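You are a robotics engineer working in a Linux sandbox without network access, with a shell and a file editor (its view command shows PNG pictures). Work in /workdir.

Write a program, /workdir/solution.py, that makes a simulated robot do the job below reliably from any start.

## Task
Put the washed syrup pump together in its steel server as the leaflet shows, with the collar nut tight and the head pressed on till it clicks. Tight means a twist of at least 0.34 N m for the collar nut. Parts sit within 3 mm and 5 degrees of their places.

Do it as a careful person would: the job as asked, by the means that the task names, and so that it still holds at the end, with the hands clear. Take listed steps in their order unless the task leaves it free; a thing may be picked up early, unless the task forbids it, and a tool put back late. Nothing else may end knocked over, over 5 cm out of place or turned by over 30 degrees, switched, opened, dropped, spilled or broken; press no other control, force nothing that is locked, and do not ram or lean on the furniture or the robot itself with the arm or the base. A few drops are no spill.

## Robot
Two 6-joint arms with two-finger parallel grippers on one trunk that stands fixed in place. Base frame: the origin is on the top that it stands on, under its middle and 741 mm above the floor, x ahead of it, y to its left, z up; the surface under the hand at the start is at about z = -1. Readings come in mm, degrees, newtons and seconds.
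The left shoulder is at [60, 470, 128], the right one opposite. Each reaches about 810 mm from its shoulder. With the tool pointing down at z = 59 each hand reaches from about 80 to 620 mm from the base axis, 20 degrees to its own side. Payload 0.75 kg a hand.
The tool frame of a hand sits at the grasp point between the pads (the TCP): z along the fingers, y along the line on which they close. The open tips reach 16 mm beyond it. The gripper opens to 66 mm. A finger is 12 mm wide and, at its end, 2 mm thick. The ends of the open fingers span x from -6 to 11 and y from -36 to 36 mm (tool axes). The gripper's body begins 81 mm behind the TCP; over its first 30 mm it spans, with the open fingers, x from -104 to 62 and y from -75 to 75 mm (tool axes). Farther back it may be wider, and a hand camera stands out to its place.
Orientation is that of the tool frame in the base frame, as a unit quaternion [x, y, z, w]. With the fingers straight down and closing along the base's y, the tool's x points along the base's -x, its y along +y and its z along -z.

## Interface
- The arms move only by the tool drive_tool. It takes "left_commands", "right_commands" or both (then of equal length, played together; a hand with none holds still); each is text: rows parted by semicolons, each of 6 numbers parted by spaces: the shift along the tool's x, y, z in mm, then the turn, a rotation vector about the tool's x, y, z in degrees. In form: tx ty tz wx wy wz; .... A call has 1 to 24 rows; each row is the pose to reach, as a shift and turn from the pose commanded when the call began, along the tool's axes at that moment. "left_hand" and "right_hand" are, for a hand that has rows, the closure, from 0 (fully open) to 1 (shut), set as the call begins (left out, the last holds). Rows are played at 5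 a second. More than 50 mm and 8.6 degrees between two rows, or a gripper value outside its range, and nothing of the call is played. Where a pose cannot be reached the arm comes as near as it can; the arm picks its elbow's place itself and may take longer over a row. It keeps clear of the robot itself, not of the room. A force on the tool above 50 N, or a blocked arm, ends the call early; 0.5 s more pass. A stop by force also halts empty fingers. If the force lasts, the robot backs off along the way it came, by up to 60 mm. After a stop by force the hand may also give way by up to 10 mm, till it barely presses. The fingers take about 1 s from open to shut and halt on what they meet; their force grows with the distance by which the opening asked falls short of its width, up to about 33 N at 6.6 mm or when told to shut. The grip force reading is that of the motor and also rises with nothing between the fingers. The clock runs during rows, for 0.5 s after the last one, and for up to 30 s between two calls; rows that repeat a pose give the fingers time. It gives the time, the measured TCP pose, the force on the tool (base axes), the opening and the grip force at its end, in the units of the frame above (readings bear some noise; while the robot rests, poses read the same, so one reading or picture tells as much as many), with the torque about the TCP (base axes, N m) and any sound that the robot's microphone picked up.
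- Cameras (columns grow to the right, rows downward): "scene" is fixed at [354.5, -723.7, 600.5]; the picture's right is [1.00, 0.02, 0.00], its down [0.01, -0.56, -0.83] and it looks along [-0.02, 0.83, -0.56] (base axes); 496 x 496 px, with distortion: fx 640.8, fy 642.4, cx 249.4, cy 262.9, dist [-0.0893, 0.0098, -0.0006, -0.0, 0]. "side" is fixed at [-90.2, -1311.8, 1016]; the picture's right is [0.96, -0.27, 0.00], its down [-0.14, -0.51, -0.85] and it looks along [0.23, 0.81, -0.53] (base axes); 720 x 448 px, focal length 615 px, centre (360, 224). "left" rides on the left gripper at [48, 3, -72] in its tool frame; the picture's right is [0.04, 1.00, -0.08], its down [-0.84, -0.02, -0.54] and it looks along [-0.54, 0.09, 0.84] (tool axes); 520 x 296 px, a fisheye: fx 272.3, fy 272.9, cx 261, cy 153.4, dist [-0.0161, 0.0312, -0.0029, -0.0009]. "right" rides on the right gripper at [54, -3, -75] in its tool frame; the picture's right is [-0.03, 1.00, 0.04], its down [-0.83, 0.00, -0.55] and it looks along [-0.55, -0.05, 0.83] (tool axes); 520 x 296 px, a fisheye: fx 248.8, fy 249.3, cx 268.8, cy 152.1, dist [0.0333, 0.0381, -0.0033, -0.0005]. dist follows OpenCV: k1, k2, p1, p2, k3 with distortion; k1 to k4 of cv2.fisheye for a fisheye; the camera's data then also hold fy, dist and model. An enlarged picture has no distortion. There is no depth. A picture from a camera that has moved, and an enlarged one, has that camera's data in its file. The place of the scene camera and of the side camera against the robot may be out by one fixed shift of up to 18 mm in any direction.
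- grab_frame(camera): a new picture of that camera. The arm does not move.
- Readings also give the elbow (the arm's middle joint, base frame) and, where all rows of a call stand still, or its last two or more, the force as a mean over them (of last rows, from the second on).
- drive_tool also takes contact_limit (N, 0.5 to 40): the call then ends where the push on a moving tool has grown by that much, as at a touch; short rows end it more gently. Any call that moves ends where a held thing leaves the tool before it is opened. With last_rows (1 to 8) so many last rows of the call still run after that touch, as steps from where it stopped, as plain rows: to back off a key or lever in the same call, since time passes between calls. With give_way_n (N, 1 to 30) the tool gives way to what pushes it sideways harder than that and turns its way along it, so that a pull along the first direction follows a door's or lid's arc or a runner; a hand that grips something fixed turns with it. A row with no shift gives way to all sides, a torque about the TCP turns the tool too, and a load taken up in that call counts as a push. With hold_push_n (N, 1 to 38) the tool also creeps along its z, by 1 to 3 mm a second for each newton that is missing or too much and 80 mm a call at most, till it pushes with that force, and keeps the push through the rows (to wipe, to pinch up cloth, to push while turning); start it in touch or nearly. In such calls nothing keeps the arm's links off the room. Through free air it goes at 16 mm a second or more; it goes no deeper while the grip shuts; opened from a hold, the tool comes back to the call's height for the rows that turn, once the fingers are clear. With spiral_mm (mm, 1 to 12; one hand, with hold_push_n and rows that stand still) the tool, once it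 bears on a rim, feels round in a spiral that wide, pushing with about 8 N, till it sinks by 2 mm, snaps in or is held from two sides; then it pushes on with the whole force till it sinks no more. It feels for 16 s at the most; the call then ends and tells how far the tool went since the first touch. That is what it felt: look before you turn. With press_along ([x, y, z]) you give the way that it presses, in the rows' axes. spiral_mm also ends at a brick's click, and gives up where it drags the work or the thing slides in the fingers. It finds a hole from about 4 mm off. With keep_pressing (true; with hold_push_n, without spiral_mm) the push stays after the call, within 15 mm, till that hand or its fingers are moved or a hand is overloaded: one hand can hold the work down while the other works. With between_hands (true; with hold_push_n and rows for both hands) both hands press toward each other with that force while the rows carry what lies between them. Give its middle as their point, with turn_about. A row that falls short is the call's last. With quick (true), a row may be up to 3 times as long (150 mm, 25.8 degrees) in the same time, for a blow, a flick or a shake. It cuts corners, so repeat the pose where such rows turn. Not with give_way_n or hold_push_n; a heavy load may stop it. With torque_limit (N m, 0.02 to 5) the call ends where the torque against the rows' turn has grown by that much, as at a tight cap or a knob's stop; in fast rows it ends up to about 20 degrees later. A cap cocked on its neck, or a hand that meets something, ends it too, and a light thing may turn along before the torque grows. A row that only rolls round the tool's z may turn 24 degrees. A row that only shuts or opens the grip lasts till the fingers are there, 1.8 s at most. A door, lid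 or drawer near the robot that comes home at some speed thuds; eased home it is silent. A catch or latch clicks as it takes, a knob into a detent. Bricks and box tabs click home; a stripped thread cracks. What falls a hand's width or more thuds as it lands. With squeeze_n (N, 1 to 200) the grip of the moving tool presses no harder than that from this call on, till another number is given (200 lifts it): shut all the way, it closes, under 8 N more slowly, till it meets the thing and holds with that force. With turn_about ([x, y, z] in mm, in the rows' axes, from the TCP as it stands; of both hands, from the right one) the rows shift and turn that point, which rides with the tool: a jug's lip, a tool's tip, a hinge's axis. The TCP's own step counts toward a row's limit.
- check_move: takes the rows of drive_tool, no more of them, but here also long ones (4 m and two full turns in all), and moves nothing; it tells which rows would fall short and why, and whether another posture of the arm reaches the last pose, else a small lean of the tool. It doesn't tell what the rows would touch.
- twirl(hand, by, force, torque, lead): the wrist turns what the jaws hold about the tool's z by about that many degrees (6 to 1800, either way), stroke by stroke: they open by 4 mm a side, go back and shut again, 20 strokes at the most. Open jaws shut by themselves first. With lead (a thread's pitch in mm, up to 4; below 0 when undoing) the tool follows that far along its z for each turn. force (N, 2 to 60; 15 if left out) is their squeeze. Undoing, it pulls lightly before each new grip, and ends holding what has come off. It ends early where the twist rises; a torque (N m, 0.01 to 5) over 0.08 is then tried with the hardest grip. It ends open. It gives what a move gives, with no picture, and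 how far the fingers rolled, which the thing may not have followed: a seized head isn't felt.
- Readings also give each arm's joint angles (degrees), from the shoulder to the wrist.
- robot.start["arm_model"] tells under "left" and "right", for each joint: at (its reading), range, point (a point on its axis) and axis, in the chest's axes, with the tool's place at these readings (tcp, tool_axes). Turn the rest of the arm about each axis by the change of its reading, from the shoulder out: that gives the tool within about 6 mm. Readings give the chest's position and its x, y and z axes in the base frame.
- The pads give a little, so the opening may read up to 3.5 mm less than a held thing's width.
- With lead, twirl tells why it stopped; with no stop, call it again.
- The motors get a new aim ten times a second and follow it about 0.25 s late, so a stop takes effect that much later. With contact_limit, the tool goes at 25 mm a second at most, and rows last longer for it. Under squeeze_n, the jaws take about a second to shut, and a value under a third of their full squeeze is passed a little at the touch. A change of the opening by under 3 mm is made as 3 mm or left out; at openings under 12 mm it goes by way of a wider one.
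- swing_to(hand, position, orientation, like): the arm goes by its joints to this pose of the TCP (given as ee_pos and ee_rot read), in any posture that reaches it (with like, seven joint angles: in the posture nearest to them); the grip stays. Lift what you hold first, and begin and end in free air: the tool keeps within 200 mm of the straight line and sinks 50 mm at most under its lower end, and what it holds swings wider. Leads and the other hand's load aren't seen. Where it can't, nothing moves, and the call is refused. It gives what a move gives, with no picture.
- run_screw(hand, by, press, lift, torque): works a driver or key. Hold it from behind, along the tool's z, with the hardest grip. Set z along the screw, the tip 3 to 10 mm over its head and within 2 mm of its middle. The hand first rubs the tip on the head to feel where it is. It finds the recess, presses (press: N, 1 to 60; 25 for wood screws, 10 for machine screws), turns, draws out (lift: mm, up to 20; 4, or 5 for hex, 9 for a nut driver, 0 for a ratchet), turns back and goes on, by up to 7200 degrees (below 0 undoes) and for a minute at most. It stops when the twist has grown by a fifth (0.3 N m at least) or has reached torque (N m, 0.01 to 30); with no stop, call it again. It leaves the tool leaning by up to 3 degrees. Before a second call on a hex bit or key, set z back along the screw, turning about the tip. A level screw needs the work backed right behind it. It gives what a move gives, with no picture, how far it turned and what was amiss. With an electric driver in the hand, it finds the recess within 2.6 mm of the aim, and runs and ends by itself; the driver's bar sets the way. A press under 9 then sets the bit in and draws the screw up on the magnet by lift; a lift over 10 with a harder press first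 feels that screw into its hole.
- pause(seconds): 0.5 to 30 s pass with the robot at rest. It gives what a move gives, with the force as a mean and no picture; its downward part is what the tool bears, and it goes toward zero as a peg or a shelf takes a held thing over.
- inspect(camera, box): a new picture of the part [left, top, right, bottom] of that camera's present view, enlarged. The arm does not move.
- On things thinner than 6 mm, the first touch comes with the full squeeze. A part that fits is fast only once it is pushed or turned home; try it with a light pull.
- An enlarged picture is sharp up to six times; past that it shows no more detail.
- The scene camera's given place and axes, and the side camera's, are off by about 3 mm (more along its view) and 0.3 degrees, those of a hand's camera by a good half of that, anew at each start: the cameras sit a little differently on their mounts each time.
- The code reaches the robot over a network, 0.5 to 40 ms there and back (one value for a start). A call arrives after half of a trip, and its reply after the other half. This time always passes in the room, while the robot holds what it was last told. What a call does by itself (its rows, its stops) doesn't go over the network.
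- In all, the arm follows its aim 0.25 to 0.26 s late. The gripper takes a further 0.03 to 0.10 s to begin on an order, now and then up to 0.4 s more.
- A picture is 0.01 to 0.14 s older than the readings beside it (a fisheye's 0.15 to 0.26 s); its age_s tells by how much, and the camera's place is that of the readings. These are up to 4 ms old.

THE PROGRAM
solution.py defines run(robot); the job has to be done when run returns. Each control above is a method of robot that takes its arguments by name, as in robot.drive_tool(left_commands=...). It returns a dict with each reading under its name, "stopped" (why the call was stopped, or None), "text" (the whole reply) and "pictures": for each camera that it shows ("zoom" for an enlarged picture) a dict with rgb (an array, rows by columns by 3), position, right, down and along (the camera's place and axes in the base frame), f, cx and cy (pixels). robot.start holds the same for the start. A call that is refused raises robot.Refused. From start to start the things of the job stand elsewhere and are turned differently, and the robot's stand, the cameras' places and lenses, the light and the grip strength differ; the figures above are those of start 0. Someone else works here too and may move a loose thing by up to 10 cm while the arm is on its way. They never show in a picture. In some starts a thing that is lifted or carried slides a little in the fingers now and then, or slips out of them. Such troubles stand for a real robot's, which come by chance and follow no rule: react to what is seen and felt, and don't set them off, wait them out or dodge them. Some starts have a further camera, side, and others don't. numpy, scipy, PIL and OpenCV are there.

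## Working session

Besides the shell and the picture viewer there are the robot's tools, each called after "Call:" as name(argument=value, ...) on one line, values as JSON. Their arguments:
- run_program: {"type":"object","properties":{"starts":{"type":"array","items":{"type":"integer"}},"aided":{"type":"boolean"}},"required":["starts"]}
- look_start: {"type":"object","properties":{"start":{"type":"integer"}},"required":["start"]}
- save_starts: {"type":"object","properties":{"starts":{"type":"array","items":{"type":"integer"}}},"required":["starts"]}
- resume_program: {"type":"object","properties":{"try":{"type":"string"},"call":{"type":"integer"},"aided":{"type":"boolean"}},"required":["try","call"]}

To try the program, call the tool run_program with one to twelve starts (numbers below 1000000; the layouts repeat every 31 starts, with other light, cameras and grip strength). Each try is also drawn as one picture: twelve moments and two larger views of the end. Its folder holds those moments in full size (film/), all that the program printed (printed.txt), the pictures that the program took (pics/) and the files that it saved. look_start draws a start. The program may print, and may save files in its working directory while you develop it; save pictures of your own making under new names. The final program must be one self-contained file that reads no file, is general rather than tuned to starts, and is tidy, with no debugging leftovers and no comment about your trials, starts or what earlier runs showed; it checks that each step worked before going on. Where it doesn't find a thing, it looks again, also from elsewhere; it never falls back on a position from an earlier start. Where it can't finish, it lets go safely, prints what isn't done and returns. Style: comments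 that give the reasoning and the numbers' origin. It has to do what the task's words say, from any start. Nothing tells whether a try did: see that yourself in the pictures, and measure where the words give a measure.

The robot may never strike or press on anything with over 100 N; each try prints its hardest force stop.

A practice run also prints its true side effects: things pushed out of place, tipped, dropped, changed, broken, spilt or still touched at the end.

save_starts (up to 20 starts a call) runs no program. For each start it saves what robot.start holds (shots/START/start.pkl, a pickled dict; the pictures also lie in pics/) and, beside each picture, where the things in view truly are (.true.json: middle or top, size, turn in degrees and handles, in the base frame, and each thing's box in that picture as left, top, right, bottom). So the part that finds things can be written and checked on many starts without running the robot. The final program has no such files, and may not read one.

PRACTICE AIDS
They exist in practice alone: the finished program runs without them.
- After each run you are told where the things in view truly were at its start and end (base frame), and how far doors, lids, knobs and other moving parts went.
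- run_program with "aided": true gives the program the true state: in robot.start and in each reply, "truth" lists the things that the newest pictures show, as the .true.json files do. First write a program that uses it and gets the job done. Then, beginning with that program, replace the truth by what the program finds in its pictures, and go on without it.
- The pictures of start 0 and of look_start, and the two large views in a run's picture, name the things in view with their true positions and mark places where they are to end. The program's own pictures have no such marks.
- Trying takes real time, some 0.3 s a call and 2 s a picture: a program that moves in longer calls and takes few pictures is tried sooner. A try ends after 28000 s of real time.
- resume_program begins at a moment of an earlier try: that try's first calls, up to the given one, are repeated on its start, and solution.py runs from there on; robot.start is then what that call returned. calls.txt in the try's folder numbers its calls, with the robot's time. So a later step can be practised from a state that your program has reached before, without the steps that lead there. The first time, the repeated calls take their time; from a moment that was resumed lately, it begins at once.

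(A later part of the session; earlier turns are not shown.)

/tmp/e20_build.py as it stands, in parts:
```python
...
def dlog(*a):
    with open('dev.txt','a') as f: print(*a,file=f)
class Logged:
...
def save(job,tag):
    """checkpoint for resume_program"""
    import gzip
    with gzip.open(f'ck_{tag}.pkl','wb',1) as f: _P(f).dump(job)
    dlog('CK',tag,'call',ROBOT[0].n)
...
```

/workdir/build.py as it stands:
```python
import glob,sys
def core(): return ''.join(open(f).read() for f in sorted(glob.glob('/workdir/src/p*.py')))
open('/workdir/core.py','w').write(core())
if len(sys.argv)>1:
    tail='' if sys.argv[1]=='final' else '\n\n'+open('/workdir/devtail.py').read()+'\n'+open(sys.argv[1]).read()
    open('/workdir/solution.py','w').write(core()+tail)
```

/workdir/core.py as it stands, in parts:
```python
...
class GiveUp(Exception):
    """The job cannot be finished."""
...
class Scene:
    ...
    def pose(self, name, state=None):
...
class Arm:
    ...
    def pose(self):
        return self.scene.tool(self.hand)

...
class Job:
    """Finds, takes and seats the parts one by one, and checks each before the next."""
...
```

Call:
run_program(starts=[400,401,402,403,404,405,406,407,408])

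```text
start 400: the program ran to its end; ended at 566 s after 353 calls; force stops 0; side effects: pump barrel is still touched; picture: runs/070_start400/film.png
truly, at the start (base frame, mm): syrup server middle [379.0, -85.0, 45.0], turned 6.0 degrees; server lid middle [322.0, 79.0, 11.0], turned -91.0 degrees; pump cylinder middle [277.0, -329.0, 46.0], turned -17.0 degrees; valve ball middle [189.0, 15.0, 2.0], turned -10.0 degrees; pump spring middle [419.0, 45.0, 17.0], turned -38.0 degrees; pump plunger middle [188.0, 85.0, 47.0], turned 180.0 degrees; portion ring middle [470.0, -33.0, 3.0], turned 46.0 degrees; valve ball middle [208.0, -156.0, 2.0], turned -163.0 degrees; collar nut middle [142.0, -41.0, 7.0], turned -32.0 degrees; pump head middle [473.0, -254.0, 10.0], turned 147.0 degrees; ball rest middle [275.0, -110.0, 0.0], turned -91.0 degrees; scrap tray middle [315.0, -458.0, 7.0], turned -31.0 degrees; letter tile middle [358.0, 244.0, 3.0], turned -44.0 degrees; letter tile middle [238.0, 284.0, 3.0], turned -86.0 degrees; leaflet middle [635.0, 11.0, 133.0], turned -89.0 degrees; leaflet middle [547.0, -554.0, 133.0], turned -80.0 degrees
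truly, at the end (base frame, mm): syrup server middle [380.0, -127.0, 45.0], turned 7.0 degrees; server lid middle [381.0, -127.0, 101.0], turned -83.0 degrees; pump cylinder middle [238.0, -75.0, 191.0], turned -171.0 degrees; valve ball middle [189.0, 15.0, 2.0], turned -10.0 degrees; pump spring middle [419.0, 45.0, 17.0], turned -38.0 degrees; pump plunger middle [188.0, 85.0, 47.0], turned 180.0 degrees; portion ring middle [470.0, -33.0, 3.0], turned 46.0 degrees; valve ball middle [208.0, -156.0, 2.0], turned -163.0 degrees; collar nut middle [142.0, -41.0, 7.0], turned -32.0 degrees; pump head middle [473.0, -254.0, 10.0], turned 147.0 degrees; ball rest middle [275.0, -110.0, 0.0], turned -91.0 degrees; letter board middle [330.0, 671.0, 4.0], turned -79.0 degrees; letter tile middle [255.0, 420.0, 3.0], turned -51.0 degrees; letter tile middle [399.0, 454.0, 3.0], turned -105.0 degrees; letter tile middle [307.0, 379.0, 3.0], turned -47.0 degrees; letter tile middle [382.0, 349.0, 3.0], turned -3.0 degrees
Trying again: stopped in row 6 (right hand): the held thing left the tool; the commanded pose is now the measured one.
Trying again: no clear way for the right hand.
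Trying again: no clear way for the right hand.
Trying again: stopped in row 5 (right hand): the held thing left the tool; the commanded pose is now the measured one.
Trying again: no clear way for the right hand.
Trying again: no clear way for the right hand.
Trying again: no clear way for the right hand.
Not done: cylinder, inlet ball, spring, plunger, nut, ring, outlet ball, head (no clear way for the right hand).
The hand is not parked (no clear way for the right hand).

start 401: the program ran to its end; ended at 5430 s after 3522 calls; force stops 0; side effects: pump nut is still touched; picture: runs/070_start401/film.png
truly, at the start (base frame, mm): syrup server middle [455.0, 70.0, 38.0], turned -170.0 degrees; server lid middle [427.0, 231.0, 6.0], turned 45.0 degrees; pump cylinder middle [306.0, 341.0, 39.0], turned -23.0 degrees; valve ball middle [462.0, -155.0, -2.0], turned 155.0 degrees; pump spring middle [404.0, 349.0, 12.0], turned 83.0 degrees; pump plunger middle [436.0, -98.0, 40.0], turned 54.0 degrees; portion ring middle [158.0, -9.0, -2.0], turned 112.0 degrees; valve ball middle [249.0, 225.0, -2.0], turned 163.0 degrees; collar nut middle [282.0, -60.0, 2.0], turned -45.0 degrees; pump head middle [254.0, -149.0, 6.0], turned -25.0 degrees; ball rest middle [272.0, 41.0, -4.0], turned -103.0 degrees; letter tile middle [301.0, 416.0, -1.0], turned -51.0 degrees; letter tile middle [397.0, 448.0, -1.0], turned -21.0 degrees; letter tile middle [248.0, 373.0, -1.0], turned -50.0 degrees; letter tile middle [326.0, 513.0, -1.0], turned -105.0 degrees; letter tile middle [234.0, 490.0, -1.0], turned 21.0 degrees
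truly, at the end (base frame, mm): syrup server middle [474.0, 113.0, 38.0], turned -150.0 degrees; server lid middle [381.0, -22.0, 64.0], turned -45.0 degrees; pump cylinder middle [381.0, -21.0, 39.0], turned -95.0 degrees; valve ball middle [462.0, -155.0, -2.0], turned 155.0 degrees; pump spring middle [379.0, -20.0, 24.0], turned 5.0 degrees; pump plunger middle [381.0, -23.0, 92.0], turned 28.0 degrees; portion ring middle [158.0, -9.0, -2.0], turned 112.0 degrees; collar nut middle [381.0, -22.0, 80.0], turned 77.0 degrees; pump head middle [254.0, -149.0, 6.0], turned -25.0 degrees; ball rest middle [272.0, 41.0, -4.0], turned -103.0 degrees; leaflet middle [662.0, 156.0, 134.0], turned -87.0 degrees; scrap tray middle [301.0, -336.0, 3.0], turned -107.0 degrees; leaflet middle [575.0, -404.0, 134.0], turned -96.0 degrees; letter tile middle [248.0, 373.0, -1.0], turned -50.0 degrees
Trying again: the plunger is not where it was.
Trying again: the nut does not sit right.
Trying again: the left hand does not reach.
Trying again: the nut does not sit right.
Trying again: the nut does not sit right.
Trying again: the nut does not sit right.
Trying again: the nut does not sit right.
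Trying again: the nut does not sit right.
Not done: nut, ring, outlet ball, head (the server is not where it was).
The hand is not parked (the left hand met something).

start 402: the program ran to its end; ended at 1102 s after 805 calls; force stops 0; side effects: none; picture: runs/070_start402/film.png
truly, at the start (base frame, mm): syrup server middle [444.0, -181.0, 41.0], turned 100.0 degrees; server lid middle [295.0, 63.0, 8.0], turned 86.0 degrees; pump cylinder middle [381.0, -60.0, 42.0], turned -148.0 degrees; valve ball middle [325.0, -152.0, 0.0], turned -112.0 degrees; pump spring middle [451.0, 16.0, 15.0], turned -41.0 degrees; pump plunger middle [472.0, 103.0, 43.0], turned 116.0 degrees; portion ring middle [324.0, -335.0, 1.0], turned 5.0 degrees; valve ball middle [502.0, -75.0, 0.0], turned -180.0 degrees; collar nut middle [535.0, -327.0, 5.0], turned 171.0 degrees; pump head middle [198.0, -306.0, 8.0], turned -163.0 degrees; letter tile middle [374.0, 396.0, 1.0], turned -33.0 degrees; letter tile middle [460.0, 388.0, 1.0], turned -71.0 degrees; letter board middle [281.0, 594.0, 2.0], turned -61.0 degrees; ball rest middle [270.0, -102.0, -2.0], turned -48.0 degrees; letter tile middle [457.0, 285.0, 1.0], turned -124.0 degrees; letter tile middle [278.0, 306.0, 1.0], turned -101.0 degrees
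truly, at the end (base frame, mm): syrup server middle [445.0, -180.0, 41.0], turned 100.0 degrees; server lid middle [445.0, -179.0, 95.0], turned 100.0 degrees; pump cylinder middle [445.0, -179.0, 70.0], turned -163.0 degrees; valve ball middle [445.0, -179.0, 33.0], turned 136.0 degrees; pump spring middle [445.0, -179.0, 54.0], turned -66.0 degrees; pump plunger middle [445.0, -179.0, 123.0], turned 49.0 degrees; portion ring middle [445.0, -179.0, 128.0], turned 17.0 degrees; valve ball middle [445.0, -179.0, 164.0], turned 48.0 degrees; collar nut middle [445.0, -179.0, 111.0], turned -30.0 degrees; pump head middle [468.0, -175.0, 173.0], turned 101.0 degrees; scrap tray middle [239.0, -493.0, 4.0], turned -103.0 degrees; leaflet middle [609.0, -612.0, 131.0], turned -53.0 degrees; letter tile middle [278.0, 306.0, 1.0], turned -101.0 degrees; letter tile middle [213.0, 268.0, 1.0], turned -3.0 degrees
The nut is tight: the twist reads 0.52 N m.
The head has clicked on, and the pump is together.

start 403: the program ran to its end; ended at 1073 s after 761 calls; force stops 0; side effects: none; picture: runs/070_start403/film.png
truly, at the start (base frame, mm): syrup server middle [210.0, -220.0, 48.0], turned 171.0 degrees; server lid middle [376.0, 213.0, 14.0], turned 129.0 degrees; pump cylinder middle [425.0, -15.0, 49.0], turned 98.0 degrees; valve ball middle [278.0, 126.0, 6.0], turned 143.0 degrees; pump spring middle [514.0, 163.0, 21.0], turned 98.0 degrees; pump plunger middle [325.0, 95.0, 50.0], turned 1.0 degrees; portion ring middle [374.0, -103.0, 6.0], turned -32.0 degrees; valve ball middle [211.0, -37.0, 6.0], turned 92.0 degrees; collar nut middle [409.0, -187.0, 10.0], turned -19.0 degrees; pump head middle [151.0, 29.0, 14.0],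 turned -66.0 degrees; ball rest middle [291.0, -3.0, 3.0], turned -94.0 degrees; scrap tray middle [334.0, -402.0, 9.0], turned -107.0 degrees; letter tile middle [293.0, 342.0, 6.0], turned -58.0 degrees; leaflet middle [597.0, -492.0, 123.0], turned -119.0 degrees; leaflet middle [652.0, 49.0, 123.0], turned -87.0 degrees; letter tile middle [206.0, 345.0, 6.0], turned -100.0 degrees
truly, at the end (base frame, mm): syrup server middle [210.0, -220.0, 48.0], turned 171.0 degrees; server lid middle [210.0, -220.0, 104.0], turned 81.0 degrees; valve ball middle [210.0, -220.0, 176.0], turned 162.0 degrees; pump spring middle [211.0, -219.0, 61.0], turned 57.0 degrees; pump plunger middle [210.0, -220.0, 134.0], turned -6.0 degrees; portion ring middle [210.0, -220.0, 139.0], turned -22.0 degrees; collar nut middle [210.0, -220.0, 121.0], turned 116.0 degrees; pump head middle [186.0, -216.0, 186.0], turned -99.0 degrees; letter tile middle [204.0, 481.0, 6.0], turned -95.0 degrees; letter tile middle [342.0, 465.0, 6.0], turned -128.0 degrees; letter board middle [338.0, 704.0, 8.0], turned -87.0 degrees; letter tile middle [416.0, 483.0, 6.0], turned -83.0 degrees; letter tile middle [222.0, 407.0, 6.0], turned -1.0 degrees; scrap tray middle [334.0, -402.0, 9.0], turned -107.0 degrees; letter tile middle [385.0, 403.0, 6.0], turned 25.0 degrees; letter tile middle [483.0, 483.0, 6.0], turned -74.0 degrees
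The nut is tight: the twist reads 0.53 N m.
The head has clicked on, and the pump is together.

start 404: the program ran to its end; ended at 1076 s after 769 calls; force stops 0; side effects: none; picture: runs/070_start404/film.png
truly, at the start (base frame, mm): syrup server middle [380.0, 28.0, 40.0], turned -94.0 degrees; server lid middle [262.0, 212.0, 7.0], turned 71.0 degrees; pump cylinder middle [151.0, 67.0, 41.0], turned 124.0 degrees; valve ball middle [467.0, 64.0, -2.0], turned 101.0 degrees; pump spring middle [485.0, 14.0, 13.0], turned -146.0 degrees; pump plunger middle [356.0, -70.0, 42.0], turned -155.0 degrees; portion ring middle [394.0, -159.0, -1.0], turned -157.0 degrees; valve ball middle [532.0, -164.0, -2.0], turned -71.0 degrees; collar nut middle [434.0, 180.0, 3.0], turned 147.0 degrees; pump head middle [265.0, -170.0, 6.0], turned 53.0 degrees; ball rest middle [261.0, -4.0, -4.0], turned -88.0 degrees; letter tile middle [247.0, 334.0, -1.0], turned -39.0 degrees; letter tile middle [333.0, 357.0, -1.0], turned -85.0 degrees; leaflet middle [638.0, 121.0, 136.0], turned -82.0 degrees; letter tile middle [231.0, 399.0, -1.0], turned 18.0 degrees; letter tile middle [373.0, 432.0, -1.0], turned 39.0 degrees
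truly, at the end (base frame, mm): syrup server middle [363.0, 42.0, 40.0], turned -96.0 degrees; server lid middle [364.0, 42.0, 95.0], turned 84.0 degrees; pump cylinder middle [364.0, 42.0, 70.0], turned 144.0 degrees; pump spring middle [364.0, 43.0, 53.0], turned 176.0 degrees; pump plunger middle [363.0, 43.0, 125.0], turned -150.0 degrees; portion ring middle [364.0, 43.0, 129.0], turned -140.0 degrees; collar nut middle [364.0, 42.0, 111.0], turned -51.0 degrees; pump head middle [387.0, 40.0, 176.0], turned 83.0 degrees; letter tile middle [250.0, 502.0, -1.0], turned -104.0 degrees; letter tile middle [330.0, 505.0, -1.0], turned -84.0 degrees; letter tile middle [407.0, 532.0, -1.0], turned -59.0 degrees; letter tile middle [305.0, 442.0, -1.0], turned -87.0 degrees; letter tile middle [373.0, 432.0, -1.0], turned 39.0 degrees; letter tile middle [231.0, 399.0, -1.0], turned 18.0 degrees; letter board middle [331.0, 753.0, 1.0], turned -95.0 degrees; scrap tray middle [239.0, -375.0, 4.0], turned -122.0 degrees
The nut is tight: the twist reads 0.55 N m.
The head has clicked on, and the pump is together.

start 405: the program ran to its end; ended at 1132 s after 844 calls; force stops 0; side effects: none; picture: runs/070_start405/film.png
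truly, at the start (base frame, mm): syrup server middle [459.0, -240.0, 42.0], turned 91.0 degrees; server lid middle [345.0, -117.0, 10.0], turned 26.0 degrees; pump cylinder middle [221.0, -71.0, 43.0], turned -74.0 degrees; valve ball middle [210.0, -313.0, 1.0], turned 83.0 degrees; pump spring middle [425.0, 123.0, 16.0], turned -12.0 degrees; pump plunger middle [196.0, -175.0, 44.0], turned 166.0 degrees; portion ring middle [358.0, -388.0, 2.0], turned 130.0 degrees; valve ball middle [161.0, -253.0, 1.0], turned -53.0 degrees; collar nut middle [470.0, -59.0, 6.0], turned -171.0 degrees; pump head middle [259.0, -288.0, 9.0], turned -30.0 degrees; ball rest middle [245.0, -185.0, -1.0], turned 93.0 degrees; letter tile middle [229.0, 133.0, 3.0], turned -33.0 degrees; letter tile middle [313.0, 166.0, 3.0], turned -34.0 degrees; letter tile middle [364.0, 241.0, 3.0], turned -25.0 degrees; letter tile middle [265.0, 256.0, 3.0], turned -87.0 degrees; letter tile middle [151.0, 242.0, 3.0], turned -9.0 degrees
truly, at the end (base frame, mm): syrup server middle [460.0, -238.0, 42.0], turned 89.0 degrees; server lid middle [460.0, -239.0, 95.0], turned 89.0 degrees; pump cylinder middle [460.0, -239.0, 70.0], turned -95.0 degrees; pump spring middle [460.0, -238.0, 54.0], turned -41.0 degrees; pump plunger middle [459.0, -239.0, 123.0], turned 148.0 degrees; portion ring middle [460.0, -240.0, 128.0], turned -168.0 degrees; collar nut middle [460.0, -239.0, 111.0], turned -35.0 degrees; pump head middle [436.0, -239.0, 172.0], turned -91.0 degrees; scrap tray middle [235.0, -549.0, 7.0], turned -103.0 degrees; letter board middle [366.0, 566.0, 4.0], turned -32.0 degrees; leaflet middle [565.0, -633.0, 131.0], turned -73.0 degrees; letter tile middle [388.0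, 369.0, 3.0], turned -121.0 degrees; letter tile middle [319.0, 325.0, 3.0], turned -53.0 degrees; letter tile middle [179.0, 304.0, 3.0], turned -117.0 degrees; letter tile middle [265.0, 256.0, 3.0], turned -87.0 degrees; letter tile middle [479.0, 304.0, 3.0], turned -124.0 degrees
The nut is tight: the twist reads 0.59 N m.
The head has clicked on, and the pump is together.

start 406: the program ran to its end; ended at 1132 s after 850 calls; force stops 0; side effects: none; picture: runs/070_start406/film.png
truly, at the start (base frame, mm): syrup server middle [407.0, -51.0, 44.0], turned -80.0 degrees; server lid middle [373.0, 96.0, 10.0], turned -76.0 degrees; pump cylinder middle [353.0, -237.0, 45.0], turned -154.0 degrees; valve ball middle [539.0, -107.0, 1.0], turned 84.0 degrees; pump spring middle [445.0, 238.0, 16.0], turned 17.0 degrees; pump plunger middle [235.0, -153.0, 46.0], turned 123.0 degrees; portion ring middle [422.0, -210.0, 1.0], turned -88.0 degrees; valve ball middle [290.0, -244.0, 1.0], turned 97.0 degrees; collar nut middle [175.0, -18.0, 6.0], turned 17.0 degrees; pump head middle [115.0, -205.0, 9.0], turned -51.0 degrees; ball rest middle [290.0, -85.0, -2.0], turned 110.0 degrees; letter tile middle [322.0, 276.0, 2.0], turned -111.0 degrees; letter tile middle [210.0, 273.0, 2.0], turned -109.0 degrees; letter tile middle [424.0, 310.0, 2.0], turned 53.0 degrees; scrap tray middle [302.0, -449.0, 6.0], turned -112.0 degrees; letter tile middle [373.0, 364.0, 2.0], turned -109.0 degrees
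truly, at the end (base frame, mm): syrup server middle [407.0, -50.0, 44.0], turned -81.0 degrees; server lid middle [407.0, -50.0, 101.0], turned 9.0 degrees; pump cylinder middle [407.0, -50.0, 74.0], turned -145.0 degrees; valve ball middle [408.0, -49.0, 174.0], turned 51.0 degrees; pump spring middle [408.0, -49.0, 57.0], turned -13.0 degrees; pump plunger middle [408.0, -49.0, 131.0], turned 111.0 degrees; portion ring middle [408.0, -49.0, 136.0], turned -74.0 degrees; collar nut middle [407.0, -50.0, 117.0], turned 85.0 degrees; pump head middle [384.0, -54.0, 184.0], turned -80.0 degrees; scrap tray middle [302.0, -449.0, 6.0], turned -112.0 degrees; letter board middle [383.0, 674.0, 3.0], turned -103.0 degrees; letter tile middle [295.0, 424.0, 2.0], turned -77.0 degrees; letter tile middle [410.0, 421.0, 2.0], turned -66.0 degrees; letter tile middle [209.0, 368.0, 2.0], turned -20.0 degrees; letter tile middle [373.0, 364.0, 2.0], turned -109.0 degrees; letter tile middle [486.0, 441.0, 2.0], turned -80.0 degrees
The nut is tight: the twist reads 0.54 N m.
The head has clicked on, and the pump is together.

start 407: the program ran to its end; ended at 971 s after 725 calls; force stops 0; side effects: none; picture: runs/070_start407/film.png
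truly, at the start (base frame, mm): syrup server middle [467.0, 324.0, 46.0], turned -102.0 degrees; server lid middle [310.0, 309.0, 13.0], turned -94.0 degrees; pump cylinder middle [370.0, 46.0, 47.0], turned -44.0 degrees; valve ball middle [437.0, 95.0, 5.0], turned 127.0 degrees; pump spring middle [391.0, 212.0, 20.0], turned 90.0 degrees; pump plunger middle [249.0, -18.0, 48.0], turned 64.0 degrees; portion ring middle [202.0, 167.0, 6.0], turned -61.0 degrees; valve ball middle [440.0, -13.0, 5.0], turned -160.0 degrees; collar nut middle [441.0, -79.0, 10.0], turned 29.0 degrees; pump head middle [294.0, 169.0, 13.0], turned 49.0 degrees; leaflet middle [535.0, -428.0, 142.0], turned -92.0 degrees; letter tile middle [337.0, 422.0, 5.0], turned -55.0 degrees; letter tile middle [208.0, 447.0, 5.0], turned -146.0 degrees; letter tile middle [343.0, 503.0, 5.0], turned -104.0 degrees; scrap tray middle [195.0, -275.0, 10.0], turned -108.0 degrees; letter tile middle [254.0, 520.0, 5.0], turned -1.0 degrees
truly, at the end (base frame, mm): syrup server middle [466.0, 324.0, 46.0], turned -103.0 degrees; server lid middle [466.0, 324.0, 101.0], turned -104.0 degrees; pump cylinder middle [466.0, 324.0, 75.0], turned -11.0 degrees; pump spring middle [467.0, 325.0, 59.0], turned 49.0 degrees; pump plunger middle [466.0, 324.0, 129.0], turned 112.0 degrees; portion ring middle [467.0, 324.0, 134.0], turned -45.0 degrees; collar nut middle [466.0, 324.0, 117.0], turned 40.0 degrees; pump head middle [489.0, 319.0, 180.0], turned 77.0 degrees; letter tile middle [250.0, 612.0, 5.0], turned -70.0 degrees; letter tile middle [254.0, 520.0, 5.0], turned -1.0 degrees; letter tile middle [343.0, 503.0, 5.0], turned -104.0 degrees; letter tile middle [415.0, 609.0, 5.0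], turned -48.0 degrees; letter tile middle [208.0, 447.0, 5.0], turned -146.0 degrees; letter tile middle [337.0, 422.0, 5.0], turned -55.0 degrees; leaflet middle [535.0, -428.0, 142.0], turned -92.0 degrees; letter tile middle [454.0, 506.0, 5.0], turned 22.0 degrees
The nut is tight: the twist reads 0.54 N m.
The head has clicked on, and the pump is together.

start 408: the program ran to its end; ended at 876 s after 652 calls; force stops 0; side effects: none; picture: runs/070_start408/film.png
truly, at the start (base frame, mm): syrup server middle [243.0, -392.0, 40.0], turned 89.0 degrees; server lid middle [140.0, -49.0, 7.0], turned -3.0 degrees; pump cylinder middle [368.0, -25.0, 41.0], turned 155.0 degrees; valve ball middle [497.0, -202.0, -2.0], turned 160.0 degrees; pump spring middle [291.0, 33.0, 13.0], turned -4.0 degrees; pump plunger middle [406.0, -379.0, 42.0], turned -110.0 degrees; portion ring middle [136.0, -210.0, -1.0], turned -179.0 degrees; valve ball middle [446.0, -248.0, -2.0], turned 70.0 degrees; collar nut middle [389.0, -305.0, 3.0], turned 34.0 degrees; pump head middle [386.0, -482.0, 6.0], turned -145.0 degrees; letter board middle [366.0, 471.0, 1.0], turned -156.0 degrees; letter tile middle [438.0, 303.0, -1.0], turned -43.0 degrees; ball rest middle [271.0, -194.0, -4.0], turned -149.0 degrees; letter tile middle [300.0, 271.0, -1.0], turned -88.0 degrees; letter tile middle [541.0, 254.0, -1.0], turned -140.0 degrees; letter tile middle [351.0, 201.0, -1.0], turned -140.0 degrees
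truly, at the end (base frame, mm): syrup server middle [243.0, -391.0, 40.0], turned 88.0 degrees; server lid middle [244.0, -391.0, 95.0], turned -92.0 degrees; pump cylinder middle [243.0, -390.0, 69.0], turned 125.0 degrees; pump spring middle [244.0, -389.0, 53.0], turned -47.0 degrees; pump plunger middle [243.0, -391.0, 124.0], turned -100.0 degrees; portion ring middle [243.0, -391.0, 129.0], turned 128.0 degrees; collar nut middle [244.0, -391.0, 111.0], turned -109.0 degrees; pump head middle [219.0, -390.0, 175.0], turned -91.0 degrees; letter board middle [366.0, 471.0, 1.0], turned -156.0 degrees; scrap tray middle [143.0, -629.0, 3.0], turned -85.0 degrees; leaflet middle [505.0, -746.0, 116.0], turned -107.0 degrees; letter tile middle [300.0, 271.0, -1.0], turned -88.0 degrees; letter tile middle [438.0, 303.0, -1.0], turned -43.0 degrees
Trying again: the spring is not where it was.
The nut is tight: the twist reads 0.56 N m.
The head has clicked on, and the pump is together.
```

```bash
cd /workdir; ls runs/070_start400 | head; ls runs/070_start400/pics | wc -l; ls runs/070_start400/pics | tail -12; sed -n '1,3p' runs/070_start400/calls.txt | cut -c1-400; tail -60 runs/070_start400/calls.txt | cut -c1-220
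```

```text
calls.txt
film
film.png
pics
printed.txt
solution.py
254
360_zoom.json
360_zoom.png
365_right.json
365_right.png
366_zoom.json
366_zoom.png
368_zoom.json
368_zoom.png
370_zoom.json
370_zoom.png
380_zoom.json
380_zoom.png
1 2.9 s drive_tool
2 4.2 s drive_tool
3 5.6 s drive_tool
294 449.7 s inspect
295 449.8 s inspect
296 454.8 s inspect
297 455.0 s inspect
298 455.1 s inspect
299 457.7 s drive_tool
300 460.4 s drive_tool
301 461.9 s drive_tool
302 461.9 s inspect
303 465.2 s drive_tool
304 466.7 s drive_tool
305 466.7 s grab_frame
306 467.8 s inspect
307 467.9 s inspect
308 468.1 s inspect
309 468.2 s inspect
310 469.8 s drive_tool
311 473.3 s drive_tool
312 474.6 s drive_tool
313 474.6 s grab_frame
314 475.1 s inspect
315 475.2 s inspect
316 475.3 s inspect
317 475.4 s inspect
318 479.8 s inspect
319 479.9 s inspect
320 480.0 s inspect
321 481.9 s drive_tool
322 486.2 s drive_tool
323 487.5 s drive_tool
324 487.5 s inspect
325 505.2 s drive_tool
326 506.6 s drive_tool
327 507.9 s drive_tool
328 507.9 s grab_frame
329 508.1 s inspect
330 509.9 s drive_tool
331 509.9 s inspect
332 511.4 s drive_tool
333 511.4 s inspect
334 513.0 s drive_tool
335 514.3 s drive_tool
336 515.6 s drive_tool
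337 516.9 s drive_tool
338 518.2 s drive_tool
339 519.5 s drive_tool
340 520.9 s drive_tool
341 523.1 s drive_tool
342 524.9 s drive_tool
343 524.9 s inspect
344 533.2 s drive_tool
345 534.5 s drive_tool
346 536.2 s drive_tool
347 544.1 s drive_tool
348 545.4 s drive_tool
349 547.1 s drive_tool
350 555.1 s drive_tool
351 556.4 s drive_tool
352 558.1 s drive_tool
353 565.9 s drive_tool
```

View /workdir/runs/070_start400/film.png

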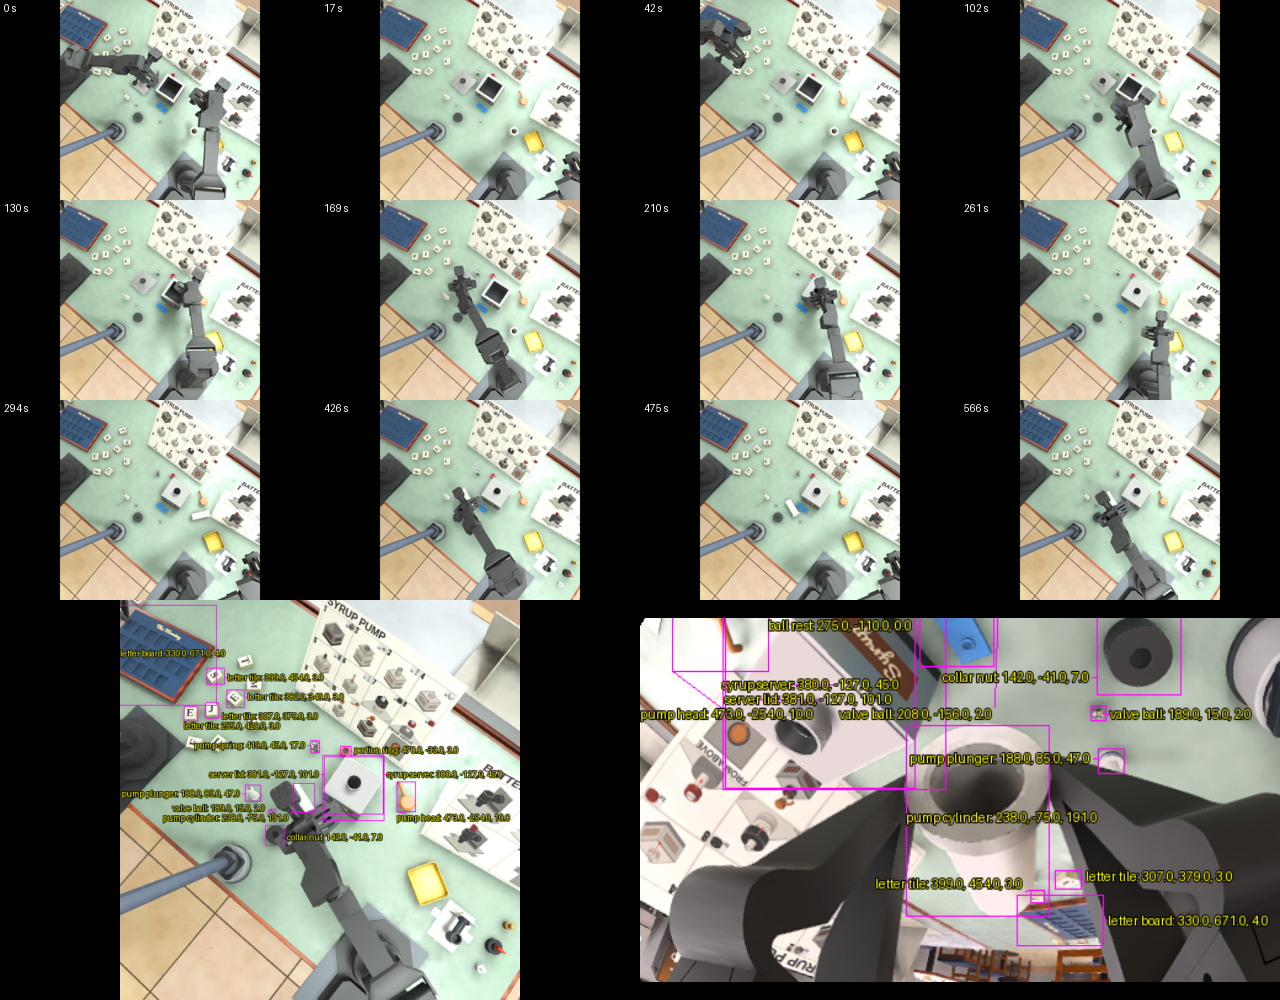

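View /workdir/runs/070_start401/film.png

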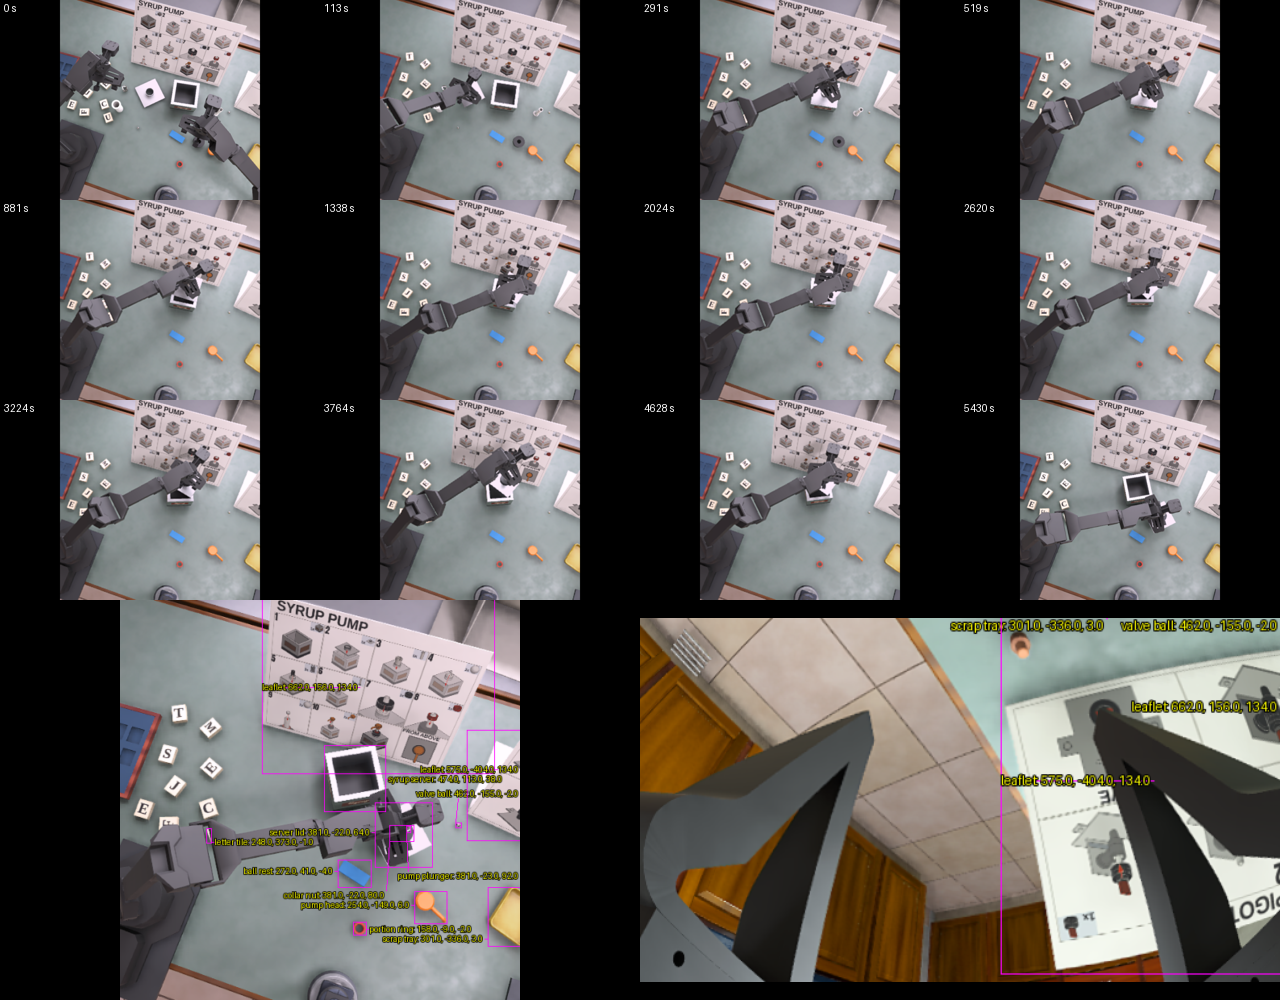

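```bash
cd /workdir && cat mont.py; awk '$2>500 && $2<900' runs/070_start401/calls.txt | awk '{printf "%s:%s:%s ", $1, $2, substr($4,1,1)} END{print ""}' | fold -w 250; ls runs/070_start401/pics | grep png | sort -n | awk -F_ '$1>330 && $1<700' | tr '\n' ' '; cat runs/070_start401/pics/$(ls runs/070_start401/pics | grep zoom.json | sort -n | sed -n 200p)
```

```text
import sys
from PIL import Image, ImageDraw
def mont(files,cols,out='/workdir/m.png',size=None,label=False):
    ims=[Image.open(f).convert('RGB') if isinstance(f,str) else Image.fromarray(f) for f in files]
    if size: ims=[m.resize((size,int(m.height*size/m.width)),Image.LANCZOS) for m in ims]
    w=max(m.width for m in ims);h=max(m.height for m in ims)
    W=Image.new('RGB',(w*cols,h*((len(ims)+cols-1)//cols)))
    d=ImageDraw.Draw(W)
    for i,m in enumerate(ims):
        W.paste(m,((i%cols)*w,(i//cols)*h))
        if label: d.text(((i%cols)*w+3,(i//cols)*h+3),label[i] if isinstance(label,list) else files[i][-40:],fill=(255,255,0))
    W.save(out)
if __name__=='__main__':
    mont(sys.argv[3:],int(sys.argv[1]),size=int(sys.argv[2]) or None,label=True)
380:501.1:d 381:501.2:i 382:502.7:d 383:504.0:d 384:505.4:d 385:506.7:d 386:508.1:d 387:509.4:d 388:510.8:d 389:512.1:d 390:512.1:i 391:513.7:d 392:515.0:d 393:516.4:d 394:517.7:d 395:519.1:d 396:520.4:d 397:521.8:d 398:523.1:d 399:523.1:i 400:524.7:
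d 401:526.0:d 402:527.4:d 403:528.7:d 404:530.1:d 405:531.4:d 406:532.8:d 407:534.1:d 408:535.7:d 409:536.6:d 410:537.5:d 411:537.6:i 412:538.7:d 413:539.6:d 414:540.6:d 415:541.5:d 416:542.5:d 417:543.6:d 418:544.5:d 419:545.5:d 420:546.4:d 421:547.
4:d 422:548.3:d 423:549.5:d 424:550.4:d 425:551.3:d 426:552.3:d 427:553.2:d 428:554.1:d 429:555.1:d 430:556.0:d 431:557.8:d 432:559.5:d 433:561.0:d 434:564.6:d 435:564.6:i 436:566.1:d 437:567.5:d 438:568.8:d 439:570.2:d 440:571.5:d 441:572.9:d 442:57
4.2:d 443:575.5:d 444:577.3:d 445:580.0:d 446:582.6:d 447:585.1:d 448:587.7:d 449:590.6:d 450:592.0:d 451:593.2:d 452:595.5:d 453:600.9:d 454:600.9:i 455:602.4:d 456:603.8:d 457:605.1:d 458:606.7:d 459:608.0:d 460:609.4:d 461:610.7:d 462:612.7:d 463:
615.2:d 464:617.8:d 465:620.3:d 466:622.8:d 467:625.4:d 468:626.7:d 469:627.9:d 470:629.8:d 471:635.2:d 472:635.2:i 473:636.7:d 474:638.5:d 475:641.4:d 476:644.0:d 477:646.5:d 478:649.1:d 479:651.6:d 480:652.9:d 481:654.1:d 482:655.8:d 483:661.2:d 48
4:661.2:i 485:662.8:d 486:664.1:d 487:665.5:d 488:666.8:d 489:668.1:d 490:669.5:d 491:670.8:d 492:672.2:d 493:674.3:d 494:676.9:d 495:679.4:d 496:682.0:d 497:684.5:d 498:687.0:d 499:688.4:d 500:689.5:d 501:691.3:d 502:696.6:d 503:696.7:i 504:698.3:d 
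505:699.7:d 506:701.0:d 507:702.4:d 508:703.7:d 509:705.0:d 510:706.4:d 511:707.7:d 512:709.7:d 513:713.0:d 514:715.6:d 515:718.1:d 516:721.5:d 517:724.0:d 518:725.4:d 519:726.5:d 520:729.1:d 521:730.4:d 522:735.6:d 523:735.6:i 524:737.2:d 525:738.6:
d 526:739.9:d 527:741.3:d 528:743.2:d 529:746.6:d 530:749.1:d 531:751.7:d 532:754.2:d 533:756.3:d 534:757.5:d 535:760.0:d 536:765.0:d 537:765.0:i 538:766.6:d 539:767.9:d 540:769.9:d 541:772.4:d 542:775.0:d 543:777.5:d 544:780.0:d 545:782.2:d 546:783.
3:d 547:785.1:d 548:790.2:d 549:790.3:i 550:791.8:d 551:793.1:d 552:795.1:d 553:798.1:d 554:800.6:d 555:803.1:d 556:805.7:d 557:807.0:d 558:808.2:d 559:809.9:d 560:814.2:d 561:814.3:i 562:815.8:d 563:817.2:d 564:818.5:d 565:819.9:d 566:821.2:d 567:82
2.6:d 568:823.9:d 569:825.2:d 570:827.0:d 571:829.5:d 572:832.1:d 573:835.0:d 574:837.4:d 575:838.5:d 576:840.2:d 577:841.6:d 578:845.8:d 579:845.8:i 580:847.4:d 581:848.7:d 582:850.7:d 583:853.3:d 584:855.9:d 585:858.4:d 586:860.9:d 587:862.0:d 588:
863.9:d 589:868.3:d 590:868.3:i 591:869.8:d 592:871.1:d 593:872.5:d 594:873.8:d 595:875.6:d 596:878.5:d 597:881.1:d 598:883.6:d 599:886.0:d 600:887.1:d 601:888.8:d 602:890.4:d 603:894.3:d 604:894.4:i 605:895.9:d 606:897.2:d 607:898.6:d 608:899.9:d 
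331_zoom.png 332_left.png 333_zoom.png 337_zoom.png 340_zoom.png 359_zoom.png 377_zoom.png 381_left.png 382_zoom.png 386_left.png 388_zoom.png 390_zoom.png 401_zoom.png 405_zoom.png 406_left.png 407_zoom.png 409_zoom.png 411_zoom.png 421_zoom.png 430_zoom.png 440_zoom.png 452_zoom.png 477_zoom.png 497_zoom.png 516_zoom.png 529_zoom.png 549_zoom.png 570_zoom.png 585_zoom.png 597_zoom.png 610_zoom.png 629_zoom.png 640_zoom.png 655_zoom.png 673_zoom.png 691_zoom.png {"position": [441.2, 96.7, 176.9], "right": [0.2712, 0.9603, 0.0644], "down": [0.5524, -0.2101, 0.8067], "along": [0.7883, -0.1832, -0.5875], "f": 464.5, "cx": 289.3, "cy": 347.1, "age_s": 0.253}
```

```bash
cd /workdir/runs/070_start401/pics && python3 /workdir/mont.py 5 330 $(for n in 405 411 430 440 452 477 497 516 529 549 570 585 597 610 629 640 655 673 691; do echo ${n}_zoom.png; done)
```

```text
(no output)
```

View /workdir/m.png

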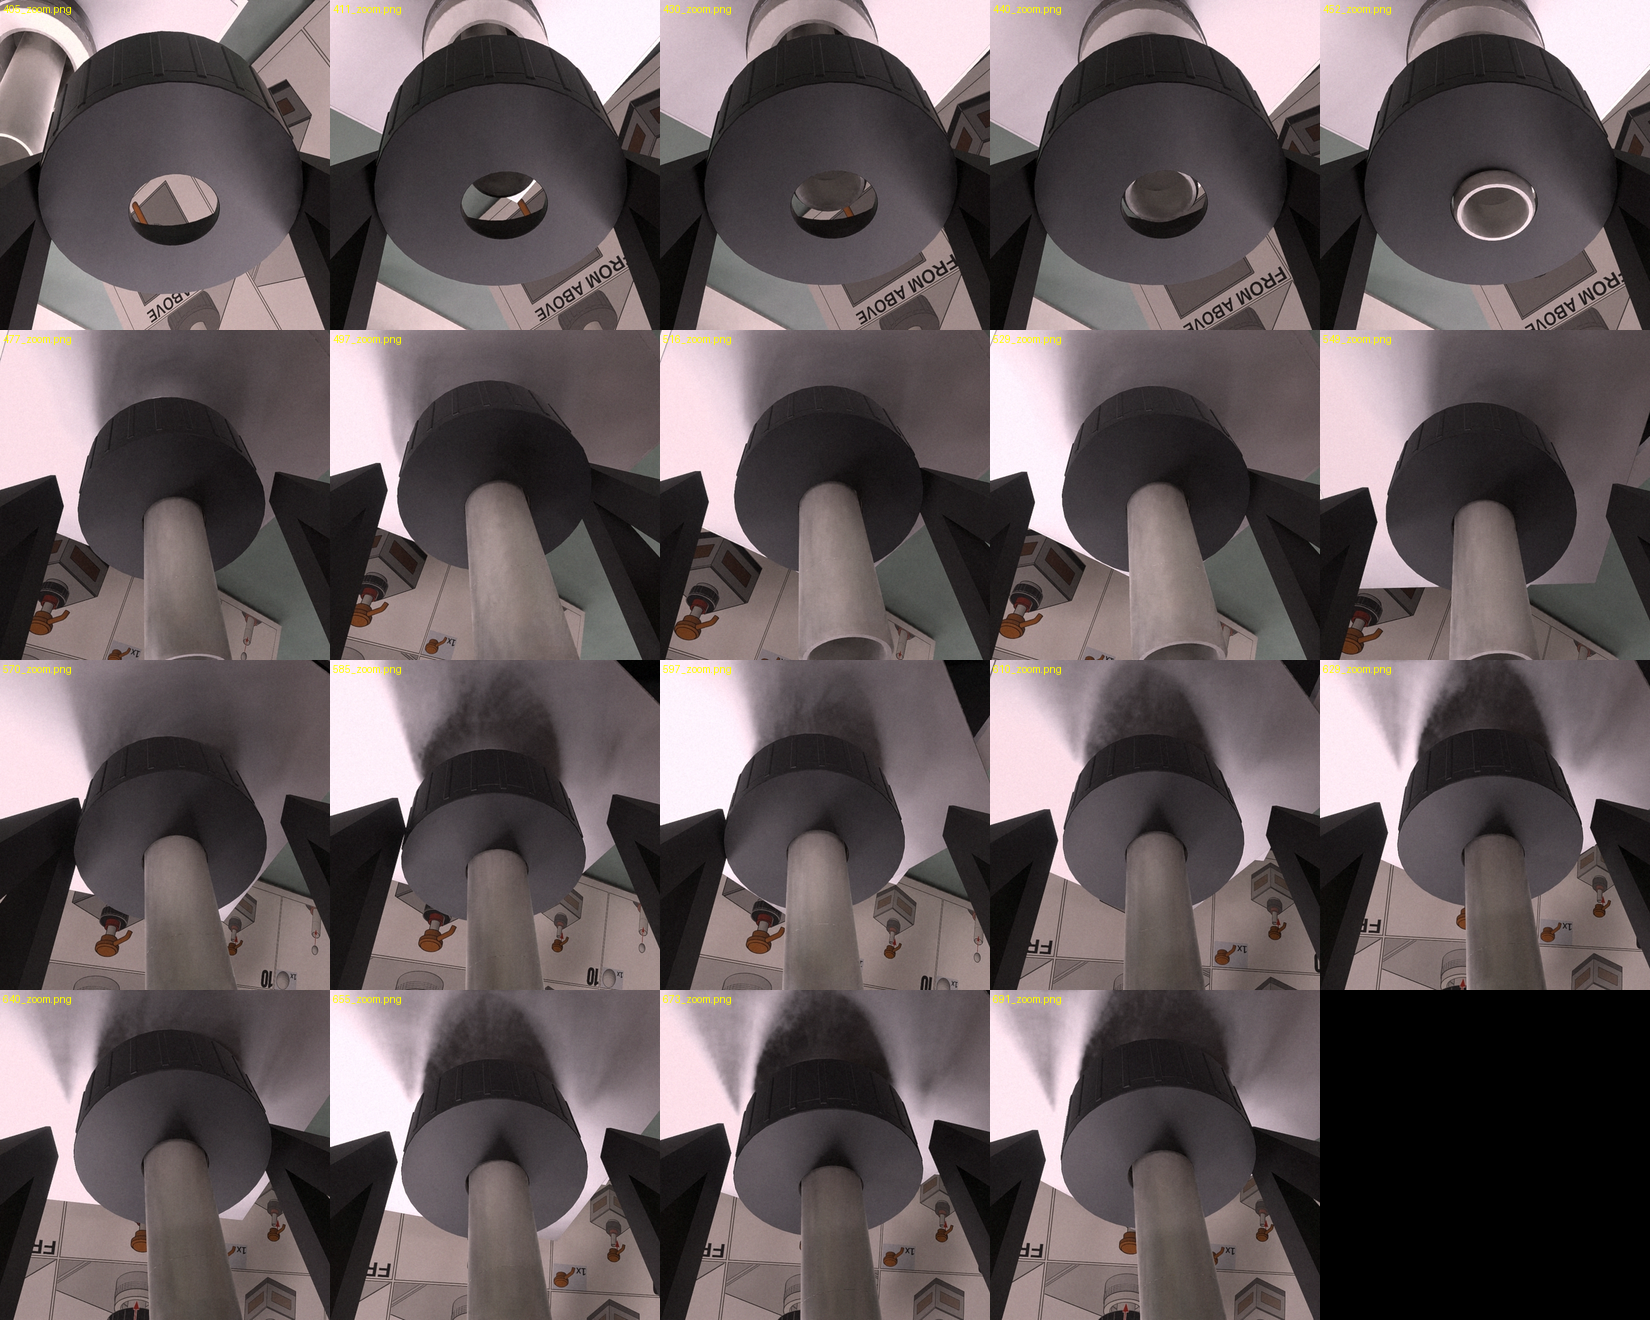

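```bash
cd /workdir && cat full.py; cat > e25.py <<'E'
_rd=Job.run_down;CNT=[0]
def rd(self,arm,by,easy):
    CNT[0]+=1
    if CNT[0]>8: raise GiveUp('enough')
    return _rd(self,arm,by,easy)
Job.run_down=rd
_rec=Job.recover;K=[0]
def rec(self,trouble):
    if isinstance(trouble,NoWay): K[0]+=1;save(self,f'noway{K[0]}');import traceback;dlog(''.join(traceback.format_tb(trouble.__traceback__)[-4:]))
    _rec(self,trouble)
Job.recover=rec
_p2=Job.persist
def p2(self,step,name=None):
    if name=='inlet ball' and self.scene.pose('server')[1,3]<0: raise GiveUp('enough')
    _p2(self,step,name)
Job.persist=p2
_run=run
def run(robot): _run(Logged(robot))
E
python3 build.py e25.py
```

```text
_run=run
def run(robot): _run(Logged(robot))
```

Call:
run_program(starts=[401,400], aided=true)

```text
start 401: the program ran to its end; ended at 899 s after 637 calls; force stops 0; side effects: none; picture: runs/071_start401/film.png
truly, at the start (base frame, mm): syrup server middle [455.0, 70.0, 38.0], turned -170.0 degrees; server lid middle [427.0, 231.0, 6.0], turned 45.0 degrees; pump cylinder middle [306.0, 341.0, 39.0], turned -23.0 degrees; valve ball middle [462.0, -155.0, -2.0], turned 155.0 degrees; pump spring middle [404.0, 349.0, 12.0], turned 83.0 degrees; pump plunger middle [436.0, -98.0, 40.0], turned 54.0 degrees; portion ring middle [158.0, -9.0, -2.0], turned 112.0 degrees; valve ball middle [249.0, 225.0, -2.0], turned 163.0 degrees; collar nut middle [282.0, -60.0, 2.0], turned -45.0 degrees; pump head middle [254.0, -149.0, 6.0], turned -25.0 degrees; ball rest middle [272.0, 41.0, -4.0], turned -103.0 degrees; letter tile middle [301.0, 416.0, -1.0], turned -51.0 degrees; letter tile middle [397.0, 448.0, -1.0], turned -21.0 degrees; letter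 tile middle [248.0, 373.0, -1.0], turned -50.0 degrees; letter tile middle [326.0, 513.0, -1.0], turned -105.0 degrees; letter tile middle [234.0, 490.0, -1.0], turned 21.0 degrees
truly, at the end (base frame, mm): syrup server middle [499.0, 93.0, 38.0], turned 149.0 degrees; server lid middle [499.0, 94.0, 91.0], turned -31.0 degrees; pump cylinder middle [499.0, 94.0, 66.0], turned -89.0 degrees; valve ball middle [462.0, -155.0, -2.0], turned 155.0 degrees; pump spring middle [499.0, 93.0, 51.0], turned 17.0 degrees; pump plunger middle [499.0, 94.0, 119.0], turned 39.0 degrees; portion ring middle [158.0, -9.0, -2.0], turned 112.0 degrees; collar nut middle [499.0, 94.0, 107.0], turned -166.0 degrees; pump head middle [254.0, -149.0, 6.0], turned -25.0 degrees; letter tile middle [248.0, 560.0, -1.0], turned -87.0 degrees; letter tile middle [326.0, 513.0, -1.0], turned -105.0 degrees; letter tile middle [234.0, 490.0, -1.0], turned 21.0 degrees; letter tile middle [394.0, 562.0, -1.0], turned -85.0 degrees; letter tile middle [301.0, 416.0, -1.0], turned -51.0 degrees; letter tile middle [397.0, 448.0, -1.0], turned -21.0 degrees; letter tile middle [248.0, 373.0, -1.0], turned -50.0 degrees
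Trying again: the plunger is not where it was.
#286 None TROUBLE the plunger is not where it was
Not done: nut, ring, outlet ball, head (enough).

start 400: the program ran to its end; ended at 338 s after 253 calls; force stops 0; side effects: none; picture: runs/071_start400/film.png
truly, at the start (base frame, mm): syrup server middle [379.0, -85.0, 45.0], turned 6.0 degrees; server lid middle [322.0, 79.0, 11.0], turned -91.0 degrees; pump cylinder middle [277.0, -329.0, 46.0], turned -17.0 degrees; valve ball middle [189.0, 15.0, 2.0], turned -10.0 degrees; pump spring middle [419.0, 45.0, 17.0], turned -38.0 degrees; pump plunger middle [188.0, 85.0, 47.0], turned 180.0 degrees; portion ring middle [470.0, -33.0, 3.0], turned 46.0 degrees; valve ball middle [208.0, -156.0, 2.0], turned -163.0 degrees; collar nut middle [142.0, -41.0, 7.0], turned -32.0 degrees; pump head middle [473.0, -254.0, 10.0], turned 147.0 degrees; ball rest middle [275.0, -110.0, 0.0], turned -91.0 degrees; scrap tray middle [315.0, -458.0, 7.0], turned -31.0 degrees; letter tile middle [358.0, 244.0, 3.0], turned -44.0 degrees; letter tile middle [238.0, 284.0, 3.0], turned -86.0 degrees; leaflet middle [635.0, 11.0, 133.0], turned -89.0 degrees; leaflet middle [547.0, -554.0, 133.0], turned -80.0 degrees
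truly, at the end (base frame, mm): syrup server middle [382.0, -125.0, 45.0], turned 7.0 degrees; server lid middle [382.0, -124.0, 101.0], turned -83.0 degrees; pump cylinder middle [382.0, -125.0, 75.0], turned -2.0 degrees; valve ball middle [189.0, 15.0, 2.0], turned -10.0 degrees; pump spring middle [419.0, 45.0, 17.0], turned -38.0 degrees; pump plunger middle [188.0, 85.0, 47.0], turned 180.0 degrees; portion ring middle [470.0, -33.0, 3.0], turned 46.0 degrees; valve ball middle [208.0, -156.0, 2.0], turned -163.0 degrees; collar nut middle [142.0, -41.0, 7.0], turned -32.0 degrees; pump head middle [473.0, -254.0, 10.0], turned 147.0 degrees; scrap tray middle [315.0, -458.0, 7.0], turned -31.0 degrees; letter board middle [330.0, 671.0, 4.0], turned -79.0 degrees; letter tile middle [255.0, 420.0, 3.0], turned -51.0 degrees; leaflet middle [547.0, -554.0, 133.0], turned -80.0 degrees; letter tile middle [399.0, 454.0, 3.0], turned -105.0 degrees; letter tile middle [307.0, 379.0, 3.0], turned -47.0 degrees
Not done: inlet ball, spring, plunger, nut, ring, outlet ball, head (enough).
```

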